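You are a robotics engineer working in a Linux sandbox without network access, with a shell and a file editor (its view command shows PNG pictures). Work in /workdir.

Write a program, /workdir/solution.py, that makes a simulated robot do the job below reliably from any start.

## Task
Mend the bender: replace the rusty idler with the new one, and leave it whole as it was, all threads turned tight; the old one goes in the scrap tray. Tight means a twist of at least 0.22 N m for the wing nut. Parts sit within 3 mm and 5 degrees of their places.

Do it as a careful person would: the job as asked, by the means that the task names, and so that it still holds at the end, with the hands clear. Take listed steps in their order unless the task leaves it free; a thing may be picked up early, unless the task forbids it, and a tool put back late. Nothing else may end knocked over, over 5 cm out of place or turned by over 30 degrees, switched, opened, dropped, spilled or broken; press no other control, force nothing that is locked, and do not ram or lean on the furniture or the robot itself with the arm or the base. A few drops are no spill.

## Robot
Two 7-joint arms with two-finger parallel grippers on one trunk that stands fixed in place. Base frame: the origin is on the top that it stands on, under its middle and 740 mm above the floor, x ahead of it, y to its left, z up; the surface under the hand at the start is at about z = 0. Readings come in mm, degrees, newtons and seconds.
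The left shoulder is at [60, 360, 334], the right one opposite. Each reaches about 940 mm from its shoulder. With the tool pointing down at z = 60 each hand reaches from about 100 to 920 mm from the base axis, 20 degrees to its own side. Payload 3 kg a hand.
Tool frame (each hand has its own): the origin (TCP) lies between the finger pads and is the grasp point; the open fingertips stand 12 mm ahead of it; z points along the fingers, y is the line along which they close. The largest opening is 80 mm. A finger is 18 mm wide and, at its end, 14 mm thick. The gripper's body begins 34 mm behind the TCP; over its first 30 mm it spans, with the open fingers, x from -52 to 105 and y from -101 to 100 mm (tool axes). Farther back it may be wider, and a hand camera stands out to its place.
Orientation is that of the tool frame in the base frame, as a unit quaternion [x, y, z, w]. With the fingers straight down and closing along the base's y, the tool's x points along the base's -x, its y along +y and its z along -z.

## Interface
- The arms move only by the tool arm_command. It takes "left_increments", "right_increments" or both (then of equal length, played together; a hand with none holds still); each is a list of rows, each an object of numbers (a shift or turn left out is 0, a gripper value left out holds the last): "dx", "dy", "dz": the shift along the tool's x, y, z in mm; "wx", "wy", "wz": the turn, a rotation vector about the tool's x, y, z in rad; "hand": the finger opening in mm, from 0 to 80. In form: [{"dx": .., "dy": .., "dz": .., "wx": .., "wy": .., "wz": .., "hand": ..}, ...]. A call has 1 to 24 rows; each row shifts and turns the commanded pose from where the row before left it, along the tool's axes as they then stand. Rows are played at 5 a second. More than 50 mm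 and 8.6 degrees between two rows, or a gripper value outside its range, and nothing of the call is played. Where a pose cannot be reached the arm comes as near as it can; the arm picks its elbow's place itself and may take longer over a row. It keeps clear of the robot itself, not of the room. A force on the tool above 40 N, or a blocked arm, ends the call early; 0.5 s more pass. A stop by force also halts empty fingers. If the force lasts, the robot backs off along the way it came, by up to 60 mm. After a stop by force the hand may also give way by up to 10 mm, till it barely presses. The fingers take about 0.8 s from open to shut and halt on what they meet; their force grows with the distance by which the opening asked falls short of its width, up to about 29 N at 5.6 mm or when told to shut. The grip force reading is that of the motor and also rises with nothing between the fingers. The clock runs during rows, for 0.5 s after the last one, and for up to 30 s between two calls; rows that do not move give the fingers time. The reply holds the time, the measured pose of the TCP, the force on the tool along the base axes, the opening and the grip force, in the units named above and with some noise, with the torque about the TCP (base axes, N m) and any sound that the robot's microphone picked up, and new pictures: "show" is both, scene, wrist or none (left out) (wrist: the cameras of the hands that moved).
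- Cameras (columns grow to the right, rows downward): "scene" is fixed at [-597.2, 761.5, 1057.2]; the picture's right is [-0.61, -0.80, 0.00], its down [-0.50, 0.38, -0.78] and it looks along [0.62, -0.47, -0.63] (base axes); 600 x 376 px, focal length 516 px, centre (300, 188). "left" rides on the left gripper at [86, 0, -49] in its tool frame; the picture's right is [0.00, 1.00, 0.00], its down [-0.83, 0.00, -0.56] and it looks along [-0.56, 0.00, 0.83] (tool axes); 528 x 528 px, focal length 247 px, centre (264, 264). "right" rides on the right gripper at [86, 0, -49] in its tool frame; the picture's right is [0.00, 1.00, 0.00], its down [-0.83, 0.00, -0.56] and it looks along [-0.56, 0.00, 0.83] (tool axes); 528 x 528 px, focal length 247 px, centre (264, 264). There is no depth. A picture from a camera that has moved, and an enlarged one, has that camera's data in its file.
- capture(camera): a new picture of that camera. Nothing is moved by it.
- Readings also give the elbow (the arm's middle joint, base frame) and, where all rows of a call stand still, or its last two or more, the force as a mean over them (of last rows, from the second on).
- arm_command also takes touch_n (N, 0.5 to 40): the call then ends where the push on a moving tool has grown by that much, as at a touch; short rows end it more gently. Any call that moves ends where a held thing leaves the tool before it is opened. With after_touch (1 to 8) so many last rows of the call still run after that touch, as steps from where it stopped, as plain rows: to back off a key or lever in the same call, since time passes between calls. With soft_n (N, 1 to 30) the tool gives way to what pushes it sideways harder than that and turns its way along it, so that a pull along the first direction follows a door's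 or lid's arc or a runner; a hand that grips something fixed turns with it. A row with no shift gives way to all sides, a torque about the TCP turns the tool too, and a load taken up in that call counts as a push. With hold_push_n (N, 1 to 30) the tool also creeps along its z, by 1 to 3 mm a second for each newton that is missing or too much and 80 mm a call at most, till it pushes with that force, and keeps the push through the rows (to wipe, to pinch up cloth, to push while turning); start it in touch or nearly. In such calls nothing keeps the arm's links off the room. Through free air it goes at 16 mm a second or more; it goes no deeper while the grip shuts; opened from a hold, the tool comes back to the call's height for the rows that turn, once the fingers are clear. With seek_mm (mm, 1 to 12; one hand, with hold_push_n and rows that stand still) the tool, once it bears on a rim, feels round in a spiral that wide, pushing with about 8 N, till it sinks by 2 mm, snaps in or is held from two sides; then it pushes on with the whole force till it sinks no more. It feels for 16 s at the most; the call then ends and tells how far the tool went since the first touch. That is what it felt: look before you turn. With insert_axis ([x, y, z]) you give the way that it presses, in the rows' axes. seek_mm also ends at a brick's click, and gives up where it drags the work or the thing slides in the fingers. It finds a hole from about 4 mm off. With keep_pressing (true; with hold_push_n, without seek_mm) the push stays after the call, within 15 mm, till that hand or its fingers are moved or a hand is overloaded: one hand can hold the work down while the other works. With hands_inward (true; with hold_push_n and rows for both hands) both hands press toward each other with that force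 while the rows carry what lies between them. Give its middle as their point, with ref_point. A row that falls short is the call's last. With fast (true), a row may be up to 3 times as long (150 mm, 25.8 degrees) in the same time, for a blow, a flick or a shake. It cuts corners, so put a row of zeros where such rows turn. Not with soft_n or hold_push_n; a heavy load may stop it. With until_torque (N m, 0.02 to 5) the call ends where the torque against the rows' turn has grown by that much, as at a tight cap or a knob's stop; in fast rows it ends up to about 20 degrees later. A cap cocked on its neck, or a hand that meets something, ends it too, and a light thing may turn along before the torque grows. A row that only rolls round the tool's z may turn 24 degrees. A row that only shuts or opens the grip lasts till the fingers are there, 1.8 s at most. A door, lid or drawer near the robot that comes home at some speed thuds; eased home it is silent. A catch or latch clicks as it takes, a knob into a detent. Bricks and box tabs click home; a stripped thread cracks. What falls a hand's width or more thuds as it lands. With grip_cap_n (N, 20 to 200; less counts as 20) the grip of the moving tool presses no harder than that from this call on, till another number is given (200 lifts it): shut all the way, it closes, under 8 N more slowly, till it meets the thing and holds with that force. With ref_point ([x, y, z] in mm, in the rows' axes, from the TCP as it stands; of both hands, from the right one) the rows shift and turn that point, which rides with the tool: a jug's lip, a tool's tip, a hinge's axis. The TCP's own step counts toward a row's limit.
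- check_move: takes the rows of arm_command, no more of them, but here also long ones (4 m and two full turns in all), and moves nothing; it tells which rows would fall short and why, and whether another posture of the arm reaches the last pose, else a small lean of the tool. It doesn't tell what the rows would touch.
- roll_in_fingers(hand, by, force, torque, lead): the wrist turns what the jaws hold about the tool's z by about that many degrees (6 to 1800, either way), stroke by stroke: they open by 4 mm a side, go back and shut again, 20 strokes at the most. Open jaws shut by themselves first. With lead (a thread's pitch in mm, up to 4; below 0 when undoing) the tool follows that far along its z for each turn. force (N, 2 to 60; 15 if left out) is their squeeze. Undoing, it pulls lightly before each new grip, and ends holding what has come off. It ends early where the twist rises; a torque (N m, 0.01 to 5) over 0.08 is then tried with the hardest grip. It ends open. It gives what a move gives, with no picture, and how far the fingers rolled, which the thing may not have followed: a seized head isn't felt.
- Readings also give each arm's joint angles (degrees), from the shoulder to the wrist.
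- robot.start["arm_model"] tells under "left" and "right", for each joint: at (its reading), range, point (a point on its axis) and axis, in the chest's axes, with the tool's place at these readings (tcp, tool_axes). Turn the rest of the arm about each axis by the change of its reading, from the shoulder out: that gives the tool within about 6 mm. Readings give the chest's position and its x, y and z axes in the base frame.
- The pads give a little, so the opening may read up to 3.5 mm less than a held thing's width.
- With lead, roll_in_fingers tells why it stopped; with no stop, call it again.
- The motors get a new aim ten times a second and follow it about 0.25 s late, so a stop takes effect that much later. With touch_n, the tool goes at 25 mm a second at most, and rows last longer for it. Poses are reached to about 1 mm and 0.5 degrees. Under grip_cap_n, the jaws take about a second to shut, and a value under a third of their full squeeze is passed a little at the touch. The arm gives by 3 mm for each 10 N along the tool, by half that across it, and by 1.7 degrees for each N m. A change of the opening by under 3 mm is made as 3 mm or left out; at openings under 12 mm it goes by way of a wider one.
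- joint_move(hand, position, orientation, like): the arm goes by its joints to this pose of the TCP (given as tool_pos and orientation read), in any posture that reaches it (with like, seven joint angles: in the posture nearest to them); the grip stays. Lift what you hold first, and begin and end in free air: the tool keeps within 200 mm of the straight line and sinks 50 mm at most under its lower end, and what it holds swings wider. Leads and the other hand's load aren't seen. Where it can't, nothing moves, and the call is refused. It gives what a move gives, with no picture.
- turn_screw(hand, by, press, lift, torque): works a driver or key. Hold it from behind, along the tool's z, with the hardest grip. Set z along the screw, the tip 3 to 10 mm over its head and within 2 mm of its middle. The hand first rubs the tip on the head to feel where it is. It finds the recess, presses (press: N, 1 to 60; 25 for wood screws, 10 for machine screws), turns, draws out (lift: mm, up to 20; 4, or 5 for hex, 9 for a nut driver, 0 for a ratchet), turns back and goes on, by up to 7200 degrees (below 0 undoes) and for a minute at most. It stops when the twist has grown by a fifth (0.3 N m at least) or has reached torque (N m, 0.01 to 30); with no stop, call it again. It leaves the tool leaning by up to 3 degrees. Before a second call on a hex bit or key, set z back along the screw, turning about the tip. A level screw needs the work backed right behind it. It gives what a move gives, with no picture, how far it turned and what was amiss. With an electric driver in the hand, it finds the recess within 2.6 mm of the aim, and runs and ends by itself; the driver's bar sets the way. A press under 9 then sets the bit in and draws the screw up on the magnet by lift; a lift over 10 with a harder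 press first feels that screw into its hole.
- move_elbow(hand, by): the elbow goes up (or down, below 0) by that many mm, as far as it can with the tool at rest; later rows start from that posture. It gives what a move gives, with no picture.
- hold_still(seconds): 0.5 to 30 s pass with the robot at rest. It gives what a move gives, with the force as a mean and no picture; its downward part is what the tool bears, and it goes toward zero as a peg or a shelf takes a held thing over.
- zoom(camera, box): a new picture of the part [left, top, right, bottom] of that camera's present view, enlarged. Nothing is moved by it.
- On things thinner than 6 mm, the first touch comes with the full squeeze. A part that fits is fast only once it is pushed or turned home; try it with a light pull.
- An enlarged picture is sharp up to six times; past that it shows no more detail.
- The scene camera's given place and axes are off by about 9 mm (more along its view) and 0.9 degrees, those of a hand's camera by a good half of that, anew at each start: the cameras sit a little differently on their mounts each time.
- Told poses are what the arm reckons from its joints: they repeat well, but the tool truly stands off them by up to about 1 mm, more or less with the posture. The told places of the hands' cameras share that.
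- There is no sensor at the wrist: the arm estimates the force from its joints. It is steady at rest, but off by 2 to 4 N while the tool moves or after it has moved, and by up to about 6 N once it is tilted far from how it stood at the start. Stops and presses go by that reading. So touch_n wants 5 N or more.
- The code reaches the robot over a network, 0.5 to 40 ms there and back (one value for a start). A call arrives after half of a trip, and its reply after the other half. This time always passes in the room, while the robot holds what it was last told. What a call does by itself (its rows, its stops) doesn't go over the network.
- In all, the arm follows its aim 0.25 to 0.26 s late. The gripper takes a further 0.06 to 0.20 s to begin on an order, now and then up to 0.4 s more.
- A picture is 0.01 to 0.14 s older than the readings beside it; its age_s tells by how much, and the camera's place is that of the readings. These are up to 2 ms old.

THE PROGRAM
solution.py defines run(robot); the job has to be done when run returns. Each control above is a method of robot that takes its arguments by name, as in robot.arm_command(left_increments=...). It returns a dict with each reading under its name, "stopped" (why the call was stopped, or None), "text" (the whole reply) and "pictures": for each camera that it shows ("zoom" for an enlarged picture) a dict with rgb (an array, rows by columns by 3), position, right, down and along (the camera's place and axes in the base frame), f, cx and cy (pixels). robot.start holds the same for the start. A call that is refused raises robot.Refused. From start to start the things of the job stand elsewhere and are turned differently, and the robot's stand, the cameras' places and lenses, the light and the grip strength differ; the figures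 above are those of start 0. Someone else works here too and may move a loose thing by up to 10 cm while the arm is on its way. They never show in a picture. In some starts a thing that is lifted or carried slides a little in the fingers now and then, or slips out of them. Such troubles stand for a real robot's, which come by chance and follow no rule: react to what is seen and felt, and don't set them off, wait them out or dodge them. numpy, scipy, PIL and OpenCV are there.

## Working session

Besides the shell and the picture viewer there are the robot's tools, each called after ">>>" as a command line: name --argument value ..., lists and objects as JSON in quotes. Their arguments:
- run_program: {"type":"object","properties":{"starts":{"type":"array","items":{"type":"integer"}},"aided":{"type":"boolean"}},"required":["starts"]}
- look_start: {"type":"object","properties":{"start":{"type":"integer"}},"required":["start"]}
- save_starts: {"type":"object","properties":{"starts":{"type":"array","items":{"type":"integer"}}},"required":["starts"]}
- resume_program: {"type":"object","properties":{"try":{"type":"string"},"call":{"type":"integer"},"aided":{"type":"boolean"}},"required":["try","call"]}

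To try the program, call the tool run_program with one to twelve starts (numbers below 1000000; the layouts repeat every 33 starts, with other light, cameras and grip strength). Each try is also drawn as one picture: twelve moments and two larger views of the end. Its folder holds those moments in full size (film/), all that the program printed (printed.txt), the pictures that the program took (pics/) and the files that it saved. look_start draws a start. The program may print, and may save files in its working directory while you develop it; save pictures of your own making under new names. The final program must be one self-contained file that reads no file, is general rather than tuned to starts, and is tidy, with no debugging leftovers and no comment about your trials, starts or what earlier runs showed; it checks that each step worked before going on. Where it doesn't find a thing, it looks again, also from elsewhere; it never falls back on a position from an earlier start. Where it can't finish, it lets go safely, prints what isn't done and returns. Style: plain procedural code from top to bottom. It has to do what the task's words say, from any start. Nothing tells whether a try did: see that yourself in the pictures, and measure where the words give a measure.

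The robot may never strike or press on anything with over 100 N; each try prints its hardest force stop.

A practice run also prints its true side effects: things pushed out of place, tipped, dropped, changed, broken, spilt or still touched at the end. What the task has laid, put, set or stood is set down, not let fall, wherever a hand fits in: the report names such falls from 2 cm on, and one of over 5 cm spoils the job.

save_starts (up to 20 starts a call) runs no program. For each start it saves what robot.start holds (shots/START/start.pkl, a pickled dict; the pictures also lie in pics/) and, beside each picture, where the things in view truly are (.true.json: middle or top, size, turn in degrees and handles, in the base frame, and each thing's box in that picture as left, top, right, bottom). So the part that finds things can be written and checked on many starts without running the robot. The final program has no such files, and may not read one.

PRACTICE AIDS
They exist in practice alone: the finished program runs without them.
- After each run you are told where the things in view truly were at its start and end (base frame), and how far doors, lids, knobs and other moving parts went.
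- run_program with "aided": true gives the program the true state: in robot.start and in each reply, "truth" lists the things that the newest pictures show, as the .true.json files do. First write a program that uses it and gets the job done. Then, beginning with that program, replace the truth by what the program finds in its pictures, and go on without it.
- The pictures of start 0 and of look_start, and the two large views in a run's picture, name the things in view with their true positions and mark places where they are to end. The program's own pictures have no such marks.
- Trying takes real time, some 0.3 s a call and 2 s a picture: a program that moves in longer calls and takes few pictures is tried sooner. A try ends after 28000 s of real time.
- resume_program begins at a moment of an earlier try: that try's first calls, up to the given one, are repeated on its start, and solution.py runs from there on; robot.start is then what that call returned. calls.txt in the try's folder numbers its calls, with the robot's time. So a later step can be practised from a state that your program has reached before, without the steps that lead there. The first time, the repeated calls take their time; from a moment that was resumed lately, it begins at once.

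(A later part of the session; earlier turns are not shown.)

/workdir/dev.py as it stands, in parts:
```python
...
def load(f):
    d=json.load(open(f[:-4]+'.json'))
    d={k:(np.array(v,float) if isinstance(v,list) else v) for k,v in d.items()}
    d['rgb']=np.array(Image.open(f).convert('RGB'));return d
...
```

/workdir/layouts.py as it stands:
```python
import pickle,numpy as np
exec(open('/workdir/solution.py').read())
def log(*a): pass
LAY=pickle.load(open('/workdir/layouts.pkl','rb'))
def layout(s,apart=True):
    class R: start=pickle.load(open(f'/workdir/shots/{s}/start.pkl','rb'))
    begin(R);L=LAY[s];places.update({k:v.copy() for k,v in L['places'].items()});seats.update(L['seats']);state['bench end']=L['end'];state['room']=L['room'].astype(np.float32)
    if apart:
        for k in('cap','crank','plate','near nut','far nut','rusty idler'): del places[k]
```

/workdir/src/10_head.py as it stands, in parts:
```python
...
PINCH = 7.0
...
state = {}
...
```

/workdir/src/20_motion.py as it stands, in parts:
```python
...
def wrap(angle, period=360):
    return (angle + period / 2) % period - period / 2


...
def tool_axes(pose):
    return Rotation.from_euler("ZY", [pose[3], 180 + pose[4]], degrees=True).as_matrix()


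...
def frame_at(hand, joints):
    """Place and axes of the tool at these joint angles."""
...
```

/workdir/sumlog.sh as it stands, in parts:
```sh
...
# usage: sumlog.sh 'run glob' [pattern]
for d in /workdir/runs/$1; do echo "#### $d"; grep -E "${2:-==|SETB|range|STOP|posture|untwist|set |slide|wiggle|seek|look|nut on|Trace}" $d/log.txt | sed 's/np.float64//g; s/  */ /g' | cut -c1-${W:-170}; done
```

```bash
cd /workdir && grep -n -B10 -A6 SETBACK runs/041_start71/log.txt | head -40 | cut -c1-220; echo; grep -n -B8 -A6 SETBACK runs/041_start88/log.txt | head -70 | cut -c1-220
```

```text
153-  grasp 73 544 [119.6 241.2  71.2 -96.9  31.9] F -1.5 -1.4 -0.1 Tz -0.2 w 15.7 [88, 36, 1, 105, 153, -8, 32]  
154-stroke 51 58.7 546 [123.7 238.3  75.2 -45.6  31.7] F 5.9 -12.1 8.8 Tz -0.31 w 3.2 [40, 60, 52, 88, 154, -33, -47]  
155-  grasp 72 550 [119.8 240.9  70.6 -96.9  32.2] F -0.8 -0.7 0.3 Tz -0.27 w 15.7 [88, 36, 0, 105, 156, -7, 28]  
156-stroke 51 58.9 552 [121.3 240.5  71.  -45.6  31.7] F 4.1 -3.6 2.1 Tz -0.31 w 15.4 [40, 61, 52, 87, 153, -33, -46]  
157-  grasp 72 558 [119.9 242.4  70.6 -96.7  32. ] F -1.1 -0.1 0.9 Tz -0.2 w 15.7 [88, 36, 2, 106, 149, -8, 35]  
158-stroke 51 59.1 560 [120.2 241.4  71.4 -45.6  31.8] F 1.3 -2.5 2.8 Tz -0.33 w 15.7 [40, 61, 53, 88, 151, -33, -45]  
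159-  pull -0.0 561 [120.3 241.3  71.3 -45.7  31.6] F 2.2 -2.0 -7.7 Tz -0.33 w 15.7 [41, 60, 51, 87, 155, -32, -48]  
160-  grasp 72 566 [119.8 240.8  71.3 -96.7  32.2] F -1.5 -2.9 0.4 Tz -0.08 w 15.7 [88, 36, 0, 105, 157, -7, 28]  
161-stroke 45 59.3 568 [120.1 241.5  76.3 -52.   31.9] F -1.1 -1.6 1.1 Tz -0.43 w 0.0 [35, 63, 62, 95, 129, -32, -20] STOP in row 7 (right hand): the held thing left the tool; the commanded pose  
162-  pull 3.6 569 [119.9 241.7  79.9 -52.   31.9] F -0.9 -1.7 1.0 Tz -0.36 w 0.0 [35, 63, 62, 95, 129, -32, -20]  
163:SETBACK the far nut slipped out of the fingers
164- 571 [120.1 241.7  94.  -51.9  31.9] F -2.0 -2.4 0.4 Tz -0.33 w 0.0 [35, 61, 62, 94, 134, -33, -23]  
165-posture unsafe [  58.4   16.6 -106.4  112.3   16.8   72.8   -3.5] [63.13800104821326, 12.0, -109.13800104821325, 112.0, 11.892954258608643, 72.35428550809256, 0.0] [467.2 715.7 401.8]
166-      chk [ 330. -120.  400.    0.   25.] right hand would fall short: row 2, 3, 4 (row 2: joint 5, 6 at its end (1 is at the shoulder); short by 232.0 mm and 26.0 degrees; another posture of 
167-      chk [ 330. -120.  400.    0.   25.] right hand would fall short: row 2, 3, 4 (row 2: joint 5, 6 at its end (1 is at the shoulder); short by 232.0 mm and 26.0 degrees; another posture of 
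168-      chk [ 330. -120.  400.    0.   25.] right hand would fall short: row 2, 3, 4, 5, 6 (row 2: joint 5, 6 at its end (1 is at the shoulder); short by 192.0 mm and 31.0 degrees; another postu
169-      chk [ 330. -120.  400.    0.   25.] right hand would fall short: row 2, 3, 4, 5, 6 (row 2: joint 5, 6 at its end (1 is at the shoulder); short by 192.0 mm and 31.0 degrees; another postu
--
172-      chk [ 330. -120.  400.    0.   25.] right hand would fall short: row 2, 3, 4, 5, 6 (row 2: joint 5, 6 at its end (1 is at the shoulder); short by 338.0 mm and 31.0 degrees; another postu
173-      chk [ 330. -120.  400.    0.   25.] right hand would fall short: row 2, 3, 4, 5, 6 (row 2: joint 5, 6 at its end (1 is at the shoulder); short by 338.0 mm and 31.0 degrees; another postu
174-      chk [330. 230. 400.   0.  25.] right hand would fall short: row 2, 3, 4 (row 2: joint 5, 6 at its end (1 is at the shoulder); short by 156.0 mm and 26.0 degrees; another posture of 
175-      chk [330. 230. 400.   0.  25.] right hand would fall short: row 2, 3, 4 (row 2: joint 5, 6 at its end (1 is at the shoulder); short by 156.0 mm and 26.0 degrees; another posture of 
176-      chk [330. 230. 400.   0.  25.] right hand would fall short: row 2, 3, 4, 5, 6 (row 2: joint 5, 6 at its end (1 is at the shoulder); short by 104.0 mm and 32.0 degrees; another postu
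177-      chk [330. 230. 400.   0.  25.] right hand would fall short: row 2, 3, 4, 5, 6 (row 2: joint 5, 6 at its end (1 is at the shoulder); short by 104.0 mm and 32.0 degrees; another postu
178-      chk [330. 230. 400.   0.  25.] right hand would fall short: row 2, 3, 4, 5, 6 (row 2: joint 5, 6 at its end (1 is at the shoulder); short by 157.0 mm and 31.0 degrees; another postu
179-      chk [330. 230. 400.   0.  25.] right hand would fall short: row 2, 3, 4, 5, 6 (row 2: joint 5, 6 at its end (1 is at the shoulder); short by 157.0 mm and 31.0 degrees; another postu
180-      chk [330. 230. 400.   0.  25.] right hand would fall short: row 2, 3, 4, 5, 6 (row 2: joint 5, 6 at its end (1 is at the shoulder); short by 338.0 mm and 31.0 degrees; another postu
181-      chk [330. 230. 400.   0.  25.] right hand would fall short: row 2, 3, 4, 5, 6 (row 2: joint 5, 6 at its end (1 is at the shoulder); short by 338.0 mm and 31.0 degrees; another postu
182:SETBACK the right hand gets no view of the bench
183- 577 [130.5 227.7 152.5 -51.9  31.9] F -2.4 -0.6 1.5 Tz -0.48 w 52.2 [37, 48, 51, 94, 163, -33, -44]  
184-posture unsafe [  57.5   15.9 -105.3  111.6   16.    73.5   -2.9] [63.13800104821326, 12.0, -109.13800104821325, 112.0, 11.892954258608643, 72.35428550809256, 0.0] [467.7 716.  402.5]
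185-      chk [ 330. -120.  400.    0.   25.] right hand would fall short: row 2, 3, 4 (row 2: joint 5, 6 at its end (1 is at the shoulder); short by 232.0 mm and 26.0 degrees; another posture of 
186-      chk [ 330. -120.  400.    0.   25.] right hand would fall short: row 2, 3, 4 (row 2: joint 5, 6 at its end (1 is at the shoulder); short by 232.0 mm and 26.0 degrees; another posture of 
187-      chk [ 330. -120.  400.    0.   25.] right hand would fall short: row 2, 3, 4, 5, 6 (row 2: joint 5, 6 at its end (1 is at the shoulder); short by 192.0 mm and 31.0 degrees; another postu
188-      chk [ 330. -120.  400.    0.   25.] right hand would fall short: row 2, 3, 4, 5, 6 (row 2: joint 5, 6 at its end (1 is at the shoulder); short by 192.0 mm and 31.0 degrees; another postu
--
191-      chk [ 330. -120.  400.    0.   25.] right hand would fall short: row 2, 3, 4, 5, 6 (row 2: joint 5, 6 at its end (1 is at the shoulder); short by 338.0 mm and 31.0 degrees; another postu
192-      chk [ 330. -120.  400.    0.   25.] right hand would fall short: row 2, 3, 4, 5, 6 (row 2: joint 5, 6 at its end (1 is at the shoulder); short by 338.0 mm and 31.0 degrees; another postu
193-      chk [330. 230. 400.   0.  25.] right hand would fall short: row 2, 3, 4 (row 2: joint 5, 6 at its end (1 is at the shoulder); short by 156.0 mm and 26.0 degrees; another posture of 
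194-      chk [330. 230. 400.   0.  25.] right hand would fall short: row 2, 3, 4 (row 2: joint 5, 6 at its end (1 is at the shoulder); short by 156.0 mm and 26.0 degrees; another posture of 

468-stroke -52 52.8 1319 [119.9 242.8  64.7 -81.2  32. ] F 2.8 3.8 -1.7 Tz -0.18 w 16.0 [46, 46, 50, 120, 70, -23, 82]  
469-   twist 0.07 False
470-  grasp 81 1324 [119.8 242.1  65.5 -55.   32.1] F 1.0 -0.3 -1.5 Tz -0.01 w 16.0 [57, 34, 30, 123, 61, 7, 74]  
471-stroke -27 52.9 1326 [120.1 242.2  65.4 -81.6  31.9] F 1.6 0.5 -1.5 Tz -0.21 w 16.0 [45, 47, 51, 120, 70, -24, 81]  
472-   twist 0.01 True
473-  grasp -20 1330 [119.6 241.8  65.1 -40.8  32. ] F 2.8 0.1 -0.5 Tz -0.09 w 16.0 [59, 34, 24, 121, 52, 19, 70]  
474-stroke -41 52.9 1333 [119.9 242.   65.3 -81.7  31.8] F 4.7 -0.9 0.2 Tz 0.06 w 16.0 [44, 49, 53, 119, 72, -25, 78]  
475-   twist 0.03 True
476:SETBACK the hand met something at the far nut
477- 1336 [119.8 242.1  62.8 -76.7  31.6] F 1.4 -0.9 1.2 Tz -0.03 w 52.1 [48, 44, 46, 119, 77, -17, 73] STOP in row 2 (right hand): the force on the tool passed its limit at 40 N (t 
478-posture unsafe [  93.4    5.2 -136.   112.4    3.6   71.2    5.9] [63.30483458632001, 12.0, -109.30483458632001, 112.0, 11.878133451795765, 72.38005149534153, 0.0] [467.1 715.8 402.9]
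479-locate leaflet [346.2 465.9   0.  -10.3   0. ] 0.70
480-locate tray [ 160.8 -169.7    0.     0.4    0. ] 0.58
481-range [32, np.float64(-94.61633023691257), np.float64(-28.616330236912574)]
482-  grasp -20 1366 [120.  241.7  64.  -82.   31.7] F 5.9 0.4 -0.3 Tz -0.06 w 16.0 [74, 36, 18, 113, 114, -4, 53]  
--
584-      chk [ 329.5 -149.7   12.   117.     0. ] right hand would fall short: row 2, 3, 4, 5, 6, 7, 8, 9 (row 2: joint 5, 6 at its end (1 is at the shoulder); short by 89.0 mm and 14.0 degrees; anoth
585-      chk [ 329.5 -149.7   12.   117.     0. ] right hand would fall short: row 2, 3, 4, 5, 6, 7, 8, 9, 10 (row 2: joint 5, 6 at its end (1 is at the shoulder); short by 87.0 mm and 18.0 degrees; a
586-      chk [ 329.5 -149.7   12.   117.     0. ] right hand would fall short: row 2, 3, 4, 5, 6, 7, 8, 9, 10 (row 2: joint 5, 6 at its end (1 is at the shoulder); short by 87.0 mm and 18.0 degrees; a
587-      chk [ 329.5 -149.7   12.   117.     0. ] right hand would fall short: row 2, 3, 4, 5, 6, 7, 8, 9 (row 2: joint 5, 6 at its end (1 is at the shoulder); short by 134.0 mm and 13.0 degrees; anot
588-      chk [ 329.5 -149.7   12.   117.     0. ] right hand would fall short: row 2, 3, 4, 5, 6, 7, 8, 9 (row 2: joint 5, 6 at its end (1 is at the shoulder); short by 134.0 mm and 13.0 degrees; anot
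589-grip right [ 329.5 -149.7   12.   -63.     0. ] (0, 0)
590-look near nut [ 329.5 -149.7    0.   102.     0. ] [-1.2 -0.6  0.  -9.9  0. ] 0.66
591-took near nut 1586 [ 329.6 -149.4   12.3  -73.2    0. ] F 0.1 0.1 0.2 Tz 0.03 w 15.8 [18, 32, 30, 136, 134, -21, -19]  
592:SETBACK the near nut slipped out of the fingers
593- 1588 [ 329.6 -149.3   26.1  -73.2    0. ] F 1.6 0.2 0.3 Tz -0.13 w 0.0 [17, 30, 30, 136, 139, -23, -25] STOP in row 7 (right hand): the held thing left the tool; the commanded pose  
594-posture unsafe [  92.     5.3 -134.7  112.4    3.8   71.2    5.8] [63.30483458632001, 12.0, -109.30483458632001, 112.0, 11.878133451795765, 72.38005149534153, 0.0] [467.  716.  402.7]
595-      chk [ 330. -120.  400.    0.   25.] right hand would fall short: row 2, 3, 4 (row 2: joint 5, 6 at its end (1 is at the shoulder); short by 130.0 mm and 36.0 degrees; another posture of 
596-      chk [ 330. -120.  400.    0.   25.] right hand would fall short: row 1, 2, 3, 4 (row 1: joint 5, 6 at its end (1 is at the shoulder); short by 8.0 mm and 1.0 degrees; another posture of 
597-      chk [ 330. -120.  400.    0.   25.] right hand would fall short: row 2, 3, 4, 5, 6 (row 2: joint 5, 6 at its end (1 is at the shoulder); short by 64.0 mm and 0.0 degrees; another posture
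598-      chk [ 330. -120.  400.    0.   25.] right hand would fall short: row 1, 2, 3, 4, 5, 6 (row 1: joint 5, 6 at its end (1 is at the shoulder); short by 8.0 mm and 1.0 degrees; another postu
--
603-      chk [330. 230. 400.   0.  25.] right hand would fall short: row 2, 3, 4 (row 2: joint 5, 6 at its end (1 is at the shoulder); short by 222.0 mm and 37.0 degrees; another posture of 
604-      chk [330. 230. 400.   0.  25.] right hand would fall short: row 1, 2, 3, 4 (row 1: joint 5, 6 at its end (1 is at the shoulder); short by 8.0 mm and 1.0 degrees; another posture of 
605-      chk [330. 230. 400.   0.  25.] right hand would fall short: row 2, 3, 4, 5, 6 (row 2: joint 5, 6 at its end (1 is at the shoulder); short by 191.0 mm and 0.0 degrees; another postur
606-      chk [330. 230. 400.   0.  25.] right hand would fall short: row 1, 2, 3, 4, 5, 6 (row 1: joint 5, 6 at its end (1 is at the shoulder); short by 8.0 mm and 1.0 degrees; another postu
607-      chk [330. 230. 400.   0.  25.] right hand would fall short: row 2, 3, 4, 5, 6 (row 2: joint 5, 6 at its end (1 is at the shoulder); short by 265.0 mm and 1.0 degrees; another postur
608-      chk [330. 230. 400.   0.  25.] right hand would fall short: row 1, 2, 3, 4, 5, 6 (row 1: joint 5, 6 at its end (1 is at the shoulder); short by 8.0 mm and 1.0 degrees; another postu
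609-      chk [330. 230. 400.   0.  25.] right hand would fall short: row 2, 3, 4, 5, 6 (row 2: joint 5, 6 at its end (1 is at the shoulder); short by 105.0 mm and 0.0 degrees; another postur
610-      chk [330. 230. 400.   0.  25.] right hand would fall short: row 1, 2, 3, 4, 5, 6 (row 1: joint 5, 6 at its end (1 is at the shoulder); short by 8.0 mm and 1.0 degrees; another postu
611:SETBACK the right hand gets no view of the bench
612- 1595 [ 329.9 -149.4  121.5  -73.2    0. ] F 0.6 0.3 0.2 Tz -0.35 w 51.9 [7, 17, 36, 135, 161, -33, -49]  
613-posture unsafe [  91.9    5.1 -134.7  112.1    4.    71.6    6.2] [63.30483458632001, 12.0, -109.30483458632001, 112.0, 11.878133451795765, 72.38005149534153, 0.0] [466.9 716.3 403.3]
614-      chk [ 330. -120.  400.    0.   25.] right hand would fall short: row 2, 3, 4 (row 2: joint 5, 6 at its end (1 is at the shoulder); short by 136.0 mm and 39.0 degrees; another posture of 
615-      chk [ 330. -120.  400.    0.   25.] right hand would fall short: row 1, 2, 3, 4 (row 1: joint 5, 6 at its end (1 is at the shoulder); short by 7.0 mm and 1.0 degrees; another posture of 
616-      chk [ 330. -120.  400.    0.   25.] right hand would fall short: row 2, 3, 4, 5, 6 (row 2: joint 5, 6 at its end (1 is at the shoulder); short by 61.0 mm and 1.0 degrees; another posture
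617-      chk [ 330. -120.  400.    0.   25.] right hand would fall short: row 1, 2, 3, 4, 5, 6 (row 1: joint 5, 6 at its end (1 is at the shoulder); short by 7.0 mm and 1.0 degrees; another postu
--
622-      chk [330. 230. 400.   0.  25.] right hand would fall short: row 2, 3, 4 (row 2: joint 5, 6 at its end (1 is at the shoulder); short by 233.0 mm and 39.0 degrees; another posture of 
623-      chk [330. 230. 400.   0.  25.] right hand would fall short: row 1, 2, 3, 4 (row 1: joint 5, 6 at its end (1 is at the shoulder); short by 7.0 mm and 1.0 degrees; another posture of 
624-      chk [330. 230. 400.   0.  25.] right hand would fall short: row 2, 3, 4, 5, 6 (row 2: joint 5, 6 at its end (1 is at the shoulder); short by 199.0 mm and 1.0 degrees; another postur
625-      chk [330. 230. 400.   0.  25.] right hand would fall short: row 1, 2, 3, 4, 5, 6 (row 1: joint 5, 6 at its end (1 is at the shoulder); short by 7.0 mm and 1.0 degrees; another postu
626-      chk [330. 230. 400.   0.  25.] right hand would fall short: row 2, 3, 4, 5, 6 (row 2: joint 5, 6 at its end (1 is at the shoulder); short by 288.0 mm and 1.0 degrees; another postur
627-      chk [330. 230. 400.   0.  25.] right hand would fall short: row 1, 2, 3, 4, 5, 6 (row 1: joint 5, 6 at its end (1 is at the shoulder); short by 7.0 mm and 1.0 degrees; another postu
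628-      chk [330. 230. 400.   0.  25.] right hand would fall short: row 2, 3, 4, 5, 6 (row 2: joint 5, 6 at its end (1 is at the shoulder); short by 109.0 mm and 1.0 degrees; another postur
629-      chk [330. 230. 400.   0.  25.] right hand would fall short: row 1, 2, 3, 4, 5, 6 (row 1: joint 5, 6 at its end (1 is at the shoulder); short by 7.0 mm and 1.0 degrees; another postu
630:SETBACK the right hand gets no view of the bench
631- 1598 [ 329.8 -149.5  132.8  -73.2    0.2] F 1.3 0.7 -0.5 Tz -0.26 w 63.8 [6, 15, 38, 135, 163, -33, -50]  
632-posture unsafe [  91.9    5.1 -134.7  112.1    4.    71.6    6.2] [63.30483458632001, 12.0, -109.30483458632001, 112.0, 11.878133451795765, 72.38005149534153, 0.0] [466.9 716.3 403.3]
633-      chk [ 330. -120.  400.    0.   25.] right hand would fall short: row 2, 3, 4 (row 2: joint 5, 6 at its end (1 is at the shoulder); short by 133.0 mm and 38.0 degrees; another posture of 
634-      chk [ 330. -120.  400.    0.   25.] right hand would fall short: row 1, 2, 3, 4 (row 1: joint 5, 6 at its end (1 is at the shoulder); short by 5.0 mm and 1.0 degrees; another posture of 
635-      chk [ 330. -120.  400.    0.   25.] right hand would fall short: row 2, 3, 4, 5, 6 (row 2: joint 5, 6 at its end (1 is at the shoulder); short by 57.0 mm and 1.0 degrees; another posture
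636-      chk [ 330. -120.  400.    0.   25.] right hand would fall short: row 1, 2, 3, 4, 5, 6 (row 1: joint 5, 6 at its end (1 is at the shoulder); short by 5.0 mm and 1.0 degrees; another postu
--
641-      chk [330. 230. 400.   0.  25.] right hand would fall short: row 2, 3, 4 (row 2: joint 5, 6 at its end (1 is at the shoulder); short by 228.0 mm and 38.0 degrees; another posture of 
642-      chk [330. 230. 400.   0.  25.] right hand would fall short: row 1, 2, 3, 4 (row 1: joint 5, 6 at its end (1 is at the shoulder); short by 5.0 mm and 1.0 degrees; another posture of 
643-      chk [330. 230. 400.   0.  25.] right hand would fall short: row 2, 3, 4, 5, 6 (row 2: joint 5, 6 at its end (1 is at the shoulder); short by 188.0 mm and 2.0 degrees; another postur
644-      chk [330. 230. 400.   0.  25.] right hand would fall short: row 1, 2, 3, 4, 5, 6 (row 1: joint 5, 6 at its end (1 is at the shoulder); short by 5.0 mm and 1.0 degrees; another postu
645-      chk [330. 230. 400.   0.  25.] right hand would fall short: row 2, 3, 4, 5, 6 (row 2: joint 5, 6 at its end (1 is at the shoulder); short by 275.0 mm and 2.0 degrees; another postur
646-      chk [330. 230. 400.   0.  25.] right hand would fall short: row 1, 2, 3, 4, 5, 6 (row 1: joint 5, 6 at its end (1 is at the shoulder); short by 5.0 mm and 1.0 degrees; another postu
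```

```bash
cd /workdir && for s in 66 69 71 73 82 88 91; do echo "### $s"; awk '/^range \[32/{n=0;print} /^stroke|^  grasp/{n++; if(n<=4||n%40==0||n%40==1) print}' runs/041_start$s/log.txt | sed 's/np.float64//g; s/  */ /g' | grep -E "range|24[0-9]\.|23[0-9]\." | sed -E 's/F [-0-9. ]+Tz/Tz/' | cut -c1-120; done; python3 -c "
import pickle,numpy as np
s=pickle.load(open('shots/0/start.pkl','rb'));m=s['arm_model']['right'];print(m['range']);print(np.round(m['point']));print(m['at'])"
```

```text
### 66
range [32, (-94.52470346831933), (-30.52470346831933)]
 grasp 6 324 [119.5 243.4 65. -94.9 32.2] Tz 0.03 w 15.6 [92, 36, 0, 109, 133, -5, 52] 
stroke 65 53.2 327 [117.2 243. 65.5 -30.2 31.7] Tz 0.19 w 15.6 [63, 33, 18, 118, 48, 28, 65] 
 grasp 19 330 [118.7 242.3 64.4 -43.5 32.1] Tz -0.01 w 16.0 [63, 33, 21, 121, 58, 19, 69] 
stroke 13 53.3 331 [118.5 242.3 64.5 -30.4 32.1] Tz 0.02 w 16.0 [63, 34, 18, 118, 48, 28, 65] 
stroke 64 56.1 440 [118.1 242.6 67.6 -30.2 31.9] Tz -0.03 w 16.0 [54, 35, 27, 119, 39, 25, 71] 
 grasp 20 445 [118.9 242.9 68. -66.7 31.6] Tz 0.04 w 16.0 [54, 37, 36, 123, 63, -4, 82] 
stroke 64 59.2 559 [118.2 242.6 71.2 -30.3 32.3] Tz 0.11 w 16.0 [53, 35, 28, 120, 39, 25, 71] 
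 grasp 20 566 [118.8 243. 71.4 -65.4 32.1] Tz 0.11 w 16.0 [53, 36, 37, 124, 62, -3, 82] 
stroke -38 59.6 880 [119.4 242.5 71.2 -94.8 31.9] Tz 0.06 w 16.0 [90, 35, 2, 109, 133, -6, 51] 
 grasp -84 884 [118.9 242. 71.5 -30.2 31.9] Tz 0.2 w 38.0 [62, 33, 19, 118, 47, 28, 66] 
stroke -19 56.8 1009 [118.4 243.5 68.3 -65.2 32.2] Tz 0.11 w 16.0 [46, 50, 44, 99, 146, -18, -13] STOP in row 3 (right h
 grasp -89 1013 [117.9 243.4 68.6 -46.3 31.7] Tz -0.07 w 16.0 [40, 62, 54, 88, 148, -33, -42] 
 grasp 80 1133 [118.4 243.1 66.2 -50.2 32.2] Tz 0.22 w 16.0 [36, 64, 60, 92, 134, -32, -26] 
stroke -45 54.1 1136 [119.4 243. 65.4 -94.8 32. ] Tz 0.1 w 16.0 [86, 37, 3, 105, 152, -7, 30] 
 grasp 80 1294 [118.9 243. 65.2 -64.6 31.9] Tz -0.02 w 16.0 [40, 54, 55, 104, 117, -22, 12] 
stroke -30 52.9 1296 [119.4 242.6 64.4 -94.7 31.9] Tz 0.12 w 16.0 [88, 36, 3, 107, 142, -6, 40] 
### 69
range [32, (-94.63998318120454), (-28.639983181204542)]
 grasp 6 334 [119.9 242.1 65.2 -94.5 32.1] Tz 0.14 w 15.6 [50, 48, 49, 120, 66, -32, 99] 
stroke 66 53.2 336 [120. 242.2 65.5 -28.4 32. ] Tz 0.2 w 15.6 [53, 36, 28, 119, 37, 26, 70] 
 grasp 20 340 [119.5 242.6 64.9 -42.8 32. ] Tz 0.25 w 15.6 [53, 35, 30, 122, 47, 15, 75] 
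stroke 14 53.3 340 [119.5 242.4 64.8 -28.7 32. ] Tz 0.16 w 15.6 [53, 36, 28, 119, 38, 25, 70] 
stroke 14 56.1 447 [119.7 242.5 68.1 -28.8 31.9] Tz 0.29 w 38.4 [53, 35, 28, 119, 37, 26, 71] 
 grasp -15 451 [120.1 242.5 68. -94.5 31.8] Tz 0.24 w 15.6 [50, 47, 48, 120, 68, -31, 97] 
stroke 14 59.2 569 [119.2 242.7 71.6 -28.8 31.9] Tz 0.19 w 38.4 [54, 35, 27, 119, 38, 26, 71] 
 grasp -15 573 [120. 242.7 71. -94.5 32.4] Tz 0.23 w 15.6 [50, 47, 48, 121, 67, -31, 99] 
stroke -61 58.5 919 [120.2 242.5 70.7 -94.6 32.2] Tz 0.11 w 15.6 [55, 42, 42, 122, 64, -27, 106] 
 grasp -20 922 [119.5 243.1 71.1 -54.9 31.9] Tz 0.05 w 15.6 [49, 36, 37, 125, 46, 4, 86] 
stroke -61 55.4 1039 [120.1 242.4 67.4 -94.9 32.2] Tz 0.3 w 15.6 [53, 44, 44, 122, 65, -28, 104] 
 grasp -19 1043 [119.6 242.7 67.3 -54.8 31.9] Tz 0.08 w 16.0 [50, 37, 36, 125, 48, 4, 84] 
range [32, (-94.63998318120454), (-28.639983181204542)]
 grasp -83 1139 [119.7 242.2 66.1 -31.4 31.9] Tz 0.18 w 38.4 [49, 37, 32, 120, 34, 22, 74] 
stroke -64 53.8 1143 [120.1 242.4 65.8 -95. 32.2] Tz 0.18 w 38.4 [52, 46, 46, 121, 65, -30, 102] 
 grasp 81 1147 [120. 242.3 66.4 -79. 31.9] Tz 0.06 w 37.7 [50, 42, 43, 124, 62, -17, 92] 
stroke -15 53.7 1148 [120. 242.1 66.2 -94.4 31.9] Tz 0.14 w 37.7 [52, 46, 46, 121, 66, -29, 101] 
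### 71
range [32, (-96.67383213706134), (-28.67383213706134)]
 grasp 8 328 [119.8 241.8 64.7 -96.8 32. ] Tz -0.07 w 15.7 [94, 36, -3, 109, 133, -5, 55] 
stroke 68 53.2 330 [120. 241.8 65. -28.6 32.2] Tz -0.3 w 15.4 [67, 33, 14, 117, 50, 31, 62] 
 grasp 20 334 [120. 241.8 65.7 -40.7 32. ] Tz -0.27 w 15.7 [67, 32, 16, 120, 59, 22, 66] 
stroke 12 53.3 335 [120.2 241.9 65.6 -28.7 31.9] Tz -0.24 w 15.7 [67, 33, 14, 117, 50, 30, 63] 
stroke 51 56.0 443 [120.6 241.1 68.9 -45.8 32.1] Tz -0.08 w 15.7 [39, 62, 53, 88, 150, -33, -45] 
 grasp 72 447 [119.7 240.4 68.1 -96.7 31.9] Tz -0.24 w 15.7 [89, 36, 1, 106, 152, -7, 32] 
### 73
range [32, (-94.6989642843061), (-30.6989642843061)]
 grasp 8 340 [121.1 243.9 65.1 -94.9 32. ] Tz -0.13 w 15.4 [90, 36, 2, 109, 131, -5, 54] 
stroke 64 53.2 342 [119.7 243.1 65.9 -30.6 31.6] Tz -0.02 w 15.4 [64, 33, 18, 118, 48, 28, 66] 
 grasp 20 346 [120.5 242.8 64.4 -42.5 32.1] Tz 0.0 w 16.0 [63, 33, 20, 120, 58, 19, 68] 
stroke 12 53.3 347 [120.2 242.8 64.7 -30.6 31.9] Tz 0.01 w 15.7 [63, 34, 18, 118, 48, 28, 65] 
stroke 64 56.1 453 [119.7 243.1 68.4 -30.3 31.9] Tz 0.09 w 15.7 [53, 35, 28, 119, 37, 24, 72] 
 grasp 19 456 [120.6 243.3 68.1 -66.1 32.1] Tz 0.0 w 15.7 [52, 38, 38, 124, 60, -4, 83] 
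stroke 65 59.2 574 [120.5 242.4 71.5 -30.2 32.1] Tz 0.09 w 15.7 [54, 35, 27, 119, 39, 25, 71] 
 grasp 20 580 [120.3 244.2 71. -65.6 31.8] Tz -0.02 w 15.7 [54, 36, 35, 123, 62, -2, 82] 
### 82
range [32, (-96.69488519173487), (-28.69488519173487)]
 grasp -0 321 [119.6 242. 64.9 -89. 32.1] Tz 0.08 w 15.3 [-67, -36, 157, 117, 112, 10, 78] 
stroke 60 53.2 324 [120.4 242.2 65.1 -28.7 31.7] Tz 0.05 w 15.3 [-63, -41, 139, 114, 81, 55, 51] 
 grasp 20 328 [120.5 241.7 64.9 -49. 32.2] Tz 0.03 w 15.6 [-59, -40, 139, 119, 93, 44, 61] 
stroke 21 53.3 329 [120.8 242. 65.2 -28.4 31.8] Tz 0.14 w 15.6 [-63, -42, 139, 114, 81, 55, 50] 
stroke 22 56.0 439 [120.6 241.8 67.8 -28.3 31.6] Tz 0.04 w 38.1 [-62, -42, 138, 114, 81, 56, 50] 
 grasp -21 444 [119.8 242.7 68.4 -87.3 31.9] Tz -0.05 w 15.6 [-67, -35, 158, 118, 110, 10, 78] 
stroke 21 59.2 564 [121.3 241.6 71.4 -29. 31.9] Tz 0.16 w 38.1 [-63, -41, 138, 115, 81, 55, 51] 
 grasp -22 569 [119.8 241.3 71.1 -87.2 32.2] Tz -0.04 w 15.6 [-66, -35, 156, 118, 110, 11, 79] 
stroke -46 58.6 985 [119.6 242.3 70.5 -87.4 32.4] Tz -0.05 w 16.0 [80, 35, 12, 110, 128, -5, 46] 
 grasp -68 989 [120.1 242.1 70.8 -40.8 31.8] Tz 0.07 w 37.1 [70, 31, 13, 120, 60, 24, 66] 
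stroke -46 55.8 1102 [119.7 242.7 67.6 -87.1 32. ] Tz -0.09 w 16.0 [79, 35, 13, 110, 125, -5, 48] 
 grasp 81 1107 [120. 241.6 68.5 -58.1 31.9] Tz 0.1 w 16.0 [32, 66, 67, 102, 109, -33, 4] 
stroke -45 52.8 1250 [120.2 237.8 64.8 -86.4 31.7] Tz -0.07 w 16.0 [45, 48, 52, 121, 68, -28, 87] 
 grasp -66 1255 [119.1 242.9 63.2 -41.1 32.1] Tz 0.14 w 16.0 [57, 34, 26, 121, 50, 18, 71] 
range [32, (-96.69488519173487), (-28.69488519173487)]
 grasp -79 1416 [120.2 241.8 64.6 -28.6 31.8] Tz 0.21 w 38.4 [64, 34, 17, 118, 48, 29, 64] 
stroke -68 52.8 1420 [119.7 242.3 64.7 -96.8 32.1] Tz -0.02 w 38.4 [93, 36, -2, 108, 137, -5, 51] 
 grasp 81 1425 [119.7 242.2 65.3 -76.7 31.8] Tz 0.02 w 38.1 [59, 39, 34, 112, 110, -9, 45] 
stroke -20 52.9 1426 [119.7 242.4 65.3 -96.6 32.2] Tz -0.03 w 38.1 [92, 36, -1, 108, 139, -5, 48] 
stroke -3 52.9 1568 [119.5 243.1 65.4 -60.5 32. ] Tz 0.07 w 16.0 [44, 53, 46, 95, 151, -22, -25] 
 grasp -87 1572 [120.5 242. 65.2 -45.7 31.7] Tz 0.04 w 16.0 [39, 63, 54, 88, 148, -33, -43] 
stroke -50 52.8 1712 [119.8 242.1 65.3 -96.5 32.3] Tz 0.0 w 16.0 [88, 37, 0, 105, 156, -7, 28] 
 grasp -72 1717 [120.5 241.9 65.7 -45.8 31.9] Tz -0.03 w 37.1 [40, 62, 53, 87, 151, -33, -45] 
 grasp -70 1861 [120.4 242.2 65.1 -46.2 31.9] Tz -0.1 w 37.4 [39, 62, 54, 88, 149, -32, -43] 
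stroke -29 52.9 1863 [120.3 241.5 64.3 -74.7 31.7] Tz -0.05 w 16.0 [56, 43, 32, 101, 152, -13, -4] STOP in row 8 (right 
stroke -51 52.8 2010 [120. 241.6 64.6 -96.8 32.1] Tz -0.05 w 16.0 [88, 37, 0, 104, 160, -7, 24] 
 grasp -72 2015 [120.5 241.9 65.9 -45.9 31.9] Tz 0.01 w 37.1 [40, 62, 53, 88, 150, -32, -45] 
### 88
range [32, (-94.61633023691257), (-28.616330236912574)]
 grasp -6 332 [120.4 242.3 65.6 -83.7 32.1] Tz -0.03 w 15.5 [-65, -36, 154, 118, 109, 14, 77] 
stroke 56 53.2 334 [119.6 241.9 65.6 -28.1 31.8] Tz -0.2 w 15.5 [-64, -41, 140, 114, 81, 54, 50] 
 grasp 19 338 [119.9 242.1 65.2 -54. 31.8] Tz -0.16 w 15.8 [-59, -39, 141, 120, 95, 40, 64] 
stroke 26 53.3 339 [119.6 242.1 65.6 -28.4 32. ] Tz -0.15 w 15.8 [-64, -41, 140, 114, 81, 54, 50] 
stroke 54 56.1 448 [119.9 241.8 68.9 -28.3 31.8] Tz -0.03 w 15.8 [-63, -41, 139, 114, 80, 55, 51] 
 grasp 21 453 [120.2 241.9 68. -69.9 32.3] Tz -0.14 w 15.8 [-60, -36, 146, 121, 103, 27, 71] 
stroke 40 59.2 570 [119.4 242. 71.4 -28.2 32.2] Tz -0.2 w 15.8 [-62, -41, 138, 114, 81, 56, 50] 
 grasp 73 578 [120.1 242.7 71.7 -81.7 32.1] Tz -0.13 w 15.5 [-62, -36, 151, 120, 107, 17, 78] 
stroke 53 62.3 717 [120. 241.9 74.7 -28.6 32. ] Tz -0.21 w 37.8 [-62, -41, 138, 115, 81, 56, 51] 
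 grasp -80 720 [119.5 242.8 74.5 -54.2 31.9] Tz -0.18 w 38.2 [-57, -38, 139, 120, 95, 40, 64] 
stroke -52 58.5 1070 [120. 242.3 70.7 -81.9 31.8] Tz -0.05 w 16.0 [45, 47, 51, 120, 73, -24, 79] 
 grasp -19 1075 [119.5 242. 70.6 -41.7 32.3] Tz -0.09 w 15.8 [58, 33, 25, 121, 52, 18, 71] 
stroke -28 55.5 1188 [120. 242.1 67.5 -81.6 32. ] Tz -0.06 w 37.8 [45, 47, 51, 120, 71, -24, 81] 
 grasp 29 1192 [119.5 241.9 67.8 -29.8 31.9] Tz -0.21 w 16.0 [58, 34, 23, 119, 43, 27, 68] 
stroke -27 52.9 1326 [120.1 242.2 65.4 -81.6 31.9] Tz -0.21 w 16.0 [45, 47, 51, 120, 70, -24, 81] 
 grasp -20 1330 [119.6 241.8 65.1 -40.8 32. ] Tz -0.09 w 16.0 [59, 34, 24, 121, 52, 19, 70] 
range [32, (-94.61633023691257), (-28.616330236912574)]
 grasp -20 1366 [120. 241.7 64. -82. 31.7] Tz -0.06 w 16.0 [74, 36, 18, 113, 114, -4, 53] 
stroke -12 53.0 1368 [120.2 241.7 64.1 -94.1 32.1] Tz -0.05 w 16.0 [91, 36, 0, 109, 133, -4, 52] 
 grasp -83 1373 [119.5 242. 65.4 -30.5 32. ] Tz -0.1 w 38.6 [64, 33, 18, 118, 49, 28, 65] 
stroke -64 52.8 1377 [120.3 242.2 65.2 -94.7 32. ] Tz -0.02 w 38.6 [90, 36, 1, 108, 135, -5, 49] 
 grasp 16 1515 [119.5 242.1 65.9 -30.3 32.2] Tz 0.06 w 15.8 [74, 32, 6, 117, 57, 32, 60] 
stroke -65 52.8 1519 [120.3 242.3 65.7 -94.9 31.7] Tz -0.09 w 15.8 [92, 36, 0, 110, 128, -5, 57] 
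### 91
range [32, (-96.65942644612014), (-28.659426446120136)]
 grasp 6 325 [119.6 242.1 64.5 -96.3 32.3] Tz 0.22 w 15.6 [95, 36, -3, 109, 133, -4, 55] 
stroke 68 53.2 327 [119.7 242.2 64.7 -28.6 31.8] Tz -0.06 w 15.6 [68, 33, 13, 117, 51, 31, 62] 
 grasp 20 331 [119.6 242.2 65.7 -41.9 31.9] Tz -0.04 w 15.6 [68, 32, 15, 120, 60, 22, 66] 
stroke 13 53.3 332 [119.5 242.3 65.6 -28.6 32.1] Tz -0.1 w 15.6 [67, 33, 13, 117, 51, 31, 62] 
stroke 12 56.1 440 [120.2 241.7 68.2 -28.8 32.2] Tz -0.14 w 38.4 [53, 35, 28, 119, 38, 26, 70] 
 grasp -13 444 [119.8 241.6 67.3 -96.7 31.8] Tz 0.01 w 16.0 [52, 46, 46, 120, 68, -31, 101] 
stroke 10 59.2 557 [119.8 242.2 71.2 -29. 31.9] Tz -0.03 w 38.4 [53, 35, 28, 119, 38, 26, 71] 
 grasp -14 562 [119.6 241.3 71.1 -96.6 32.2] Tz 0.0 w 15.6 [50, 47, 48, 120, 67, -32, 100] 
stroke -68 58.5 909 [120. 242.3 70.4 -96.9 32. ] Tz 0.02 w 15.6 [55, 44, 43, 121, 67, -29, 104] 
 grasp -20 913 [119.7 242.4 71.2 -64.7 32.1] Tz -0.17 w 15.6 [50, 37, 39, 125, 54, -4, 88] 
stroke -68 55.4 1030 [119.8 241.6 67.6 -96.7 32.1] Tz 0.07 w 15.6 [57, 43, 41, 122, 65, -28, 107] 
 grasp -19 1034 [119.7 242.8 67. -65.7 32.2] Tz -0.02 w 16.0 [48, 39, 40, 126, 49, -6, 92] 
 grasp -20 1214 [119.8 57.8 71.2 240.2 0.3] Tz 0.12 w 15.6 [65, 12, 14, 152, -11, 17, -150] 
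[[-164.0, 164.0], [-99.0, 99.0], [-164.0, 164.0], [6.0, 174.0], [-164.0, 164.0], [-33.0, 179.0], [-209.0, 119.0]]
[[  60. -360.    0.]
 [  60. -360.    0.]
 [ -45. -354.  298.]
 [  33. -354.  326.]
 [ 364. -358.  114.]
 [ 364. -358.  114.]
 [ 452. -360.    6.]]
[-3.02, -19.38, 3.16, 154.14, 1.42, 45.27, -1.07]
```

```bash
cd /workdir && sed -i "/if \"every row\" not in text: log/s/.*/    if \"every row\" not in text: log('      chk', poses[-1], text[29:110])/" src/20_motion.py && cat > ikx.py <<'E'
exec(open('layouts.py').read())
layout(0)
np.set_printoptions(precision=0,suppress=True,linewidth=200)
RNG=np.array(state['robot'].start['arm_model']['right']['range'])
def err(q,pose,hand='right'):
    t,a=frame_at(hand,q);A=tool_axes(pose)
    return np.r_[t-(pose[:3]-PINCH*A[:,2]),200*Rotation.from_matrix(a@A.T).as_rotvec()]
def jac(q,pose): return np.array([(err(q+d,pose)-err(q-d,pose))/0.2 for d in 0.1*np.eye(7)]).T
def step(q,pose):
    for _ in range(30):
        e=err(q,pose)
        if np.abs(e).max()<.05:break
        J=jac(q,pose);d=-J.T@np.linalg.solve(J@J.T+1e-3*np.eye(6),e);q=q+d*min(1,5/np.abs(d).max())
    return q
def elbow(q,k=3):
    m=state['robot'].start['arm_model']['right'];axes,off=np.eye(3),np.zeros(3)
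    for i in range(k):
        p=np.array(m['point'][i]);ax=np.array(m['axis'][i]);T=Rotation.from_rotvec(ax*np.radians(q[i]-m['at'][i])).as_matrix();off,axes=off+axes@(p-T@p),axes@T
    return axes@m['point'][k]+off+[0,0,334]
if __name__=='__main__':
  for yaw in(-30,-63,-96):
    pose=np.array([120,242,65,yaw,32.])
    q=step(np.array([53,35,28,119,38,26,71.]),pose)
    print('yaw',yaw)
    d0=None
    for i in range(170):
        J=jac(q,pose);n=np.linalg.svd(J)[2][-1]
        if d0 is not None and n@d0<0:n=-n
        d0=n;q=step(q+n*6,pose)
        w=wrap(q)
        if i%4==0 and w[5]>-34 and abs(w[1])<70: print(w,elbow(q),'smin %.2f'%np.linalg.svd(J)[1][-1])
E
python3 ikx.py
```

```text
yaw -30
[ 50.  37.  31. 119.  35.  23.  73.] [ 184. -145.  546.] smin 1.24
[ 40.  41.  40. 121.  19.  20.  84.] [ 220. -156.  533.] smin 1.39
[ 32.  45.  46. 121.   2.  19.  96.] [ 252. -167.  515.] smin 1.68
[ 26.  51.  51. 121. -16.  20. 108.] [ 281. -180.  493.] smin 1.79
[ 20.  58.  56. 120. -34.  23. 120.] [ 310. -194.  463.] smin 1.60
[ 15.  67.  62. 118. -50.  29. 131.] [ 337. -212.  423.] smin 1.48
[140.  69. -71. 115. 106.  83.  53.] [-122. -103.  420.] smin 2.14
[133.  56. -61. 115.  96.  71.  51.] [ -81. -102.  477.] smin 2.01
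[123.  46. -49. 115.  87.  60.  51.] [ -33. -105.  516.] smin 1.86
[111.  38. -34. 115.  78.  50.  52.] [  13. -111.  540.] smin 1.69
[ 97.  34. -19. 116.  70.  43.  54.] [  55. -117.  552.] smin 1.53
[ 83.  32.  -3. 116.  62.  36.  57.] [  93. -123.  557.] smin 1.38
[ 69.  33.  12. 117.  53.  30.  62.] [ 130. -131.  556.] smin 1.27
[ 56.  35.  26. 119.  41.  25.  69.] [ 167. -140.  550.] smin 1.23
[ 44.  39.  36. 120.  27.  21.  78.] [ 204. -151.  539.] smin 1.31
[ 36.  43.  44. 121.  10.  19.  90.] [ 237. -162.  524.] smin 1.53
[ 29.  48.  49. 121.  -8.  19. 103.] [ 268. -174.  504.] smin 1.86
[ 23.  55.  54. 120. -26.  21. 115.] [ 297. -187.  478.] smin 1.68
[ 17.  62.  59. 119. -43.  26. 126.] [ 325. -203.  443.] smin 1.52
yaw -63
[ 51.  38.  38. 124.  56.  -3.  84.] [ 176. -139.  544.] smin 0.55
[ 46.  39.  40. 127.  38.  -5.  98.] [ 193. -144.  540.] smin 0.78
[ 44.  40.  40. 129.  20.  -6. 114.] [ 204. -148.  537.] smin 1.04
[ 43.  40.  38. 130.   2.  -6. 130.] [ 212. -151.  533.] smin 1.22
[ 42.  41.  36. 130. -16.  -6. 145.] [ 220. -153.  529.] smin 1.17
[ 40.  42.  35. 128. -34.  -5. 161.] [ 229. -155.  524.] smin 0.97
[ 38.  44.  35. 125. -52.  -3. 176.] [ 242. -159.  515.] smin 0.74
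[  32.   48.   40.  122.  -69.    1. -171.] [ 265. -168.  500.] smin 0.57
[  23.   55.   49.  120.  -83.   10. -164.] [ 302. -188.  470.] smin 0.60
[  14.   67.   60.  120.  -93.   22. -163.] [ 340. -216.  421.] smin 0.85
[143.  56. -62. 122. 111.  53.  74.] [-121. -130.  478.] smin 1.74
[132.  45. -50. 121. 104.  42.  70.] [ -68. -125.  521.] smin 1.47
[119.  37. -35. 120.  99.  32.  68.] [ -18. -124.  546.] smin 1.22
[105.  33. -19. 120.  94.  24.  66.] [  26. -124.  558.] smin 1.01
[ 90.  31.  -3. 120.  89.  17.  66.] [  66. -126.  562.] smin 0.82
[ 75.  32.  13. 120.  83.  10.  67.] [ 104. -128.  560.] smin 0.65
[ 61.  34.  28. 121.  73.   3.  71.] [ 143. -132.  553.] smin 0.51
[ 51.  37.  37. 124.  58.  -2.  82.] [ 173. -138.  545.] smin 0.53
[ 47.  39.  40. 127.  40.  -5.  97.] [ 191. -143.  540.] smin 0.75
[ 44.  40.  40. 129.  23.  -6. 112.] [ 203. -147.  537.] smin 1.01
yaw -96
[ 51.  47.  47. 120.  67. -32. 101.] [ 182. -111.  508.] smin 0.63
[ 61.  41.  35. 124.  60. -25. 115.] [ 144. -113.  530.] smin 0.52
[ 68.  37.  25. 127.  48. -21. 130.] [ 120. -115.  542.] smin 0.58
[ 74.  35.  17. 130.  34. -19. 146.] [ 105. -117.  548.] smin 0.70
[ 79.  34.   9. 132.  18. -18. 162.] [  94. -118.  551.] smin 0.82
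[ 84.  33.   1. 132.   3. -18. 178.] [  84. -118.  552.] smin 0.90
[  89.   34.   -7.  132.  -13.  -18. -167.] [  75. -117.  551.] smin 0.89
[  94.   35.  -15.  131.  -28.  -19. -151.] [  65. -114.  549.] smin 0.81
[  99.   36.  -23.  128.  -43.  -20. -135.] [  53. -110.  544.] smin 0.68
[ 106.   39.  -32.  125.  -56.  -23. -119.] [  34. -104.  535.] smin 0.57
[ 114.   45.  -43.  121.  -65.  -29. -105.] [  2. -96. 517.] smin 0.53
[ 50.  48.  48. 120.  67. -33. 100.] [ 186. -111.  504.] smin 0.65
[ 60.  41.  36. 123.  61. -25. 113.] [ 147. -113.  529.] smin 0.53
[ 67.  37.  26. 127.  49. -21. 129.] [ 122. -115.  541.] smin 0.57
[ 73.  35.  18. 130.  35. -19. 144.] [ 106. -117.  547.] smin 0.68
[ 78.  34.  10. 131.  20. -18. 160.] [  95. -118.  551.] smin 0.81
[ 83.  34.   2. 132.   4. -18. 176.] [  85. -118.  552.] smin 0.89
[  88.   34.   -6.  132.  -11.  -18. -168.] [  76. -117.  552.] smin 0.90
[  93.   34.  -14.  131.  -26.  -19. -153.] [  66. -114.  549.] smin 0.82
[  99.   36.  -22.  128.  -41.  -20. -137.] [  54. -110.  545.] smin 0.70
[ 105.   39.  -31.  125.  -55.  -23. -121.] [  36. -105.  536.] smin 0.58
[ 113.   44.  -42.  122.  -64.  -28. -106.] [  6. -97. 519.] smin 0.53
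```

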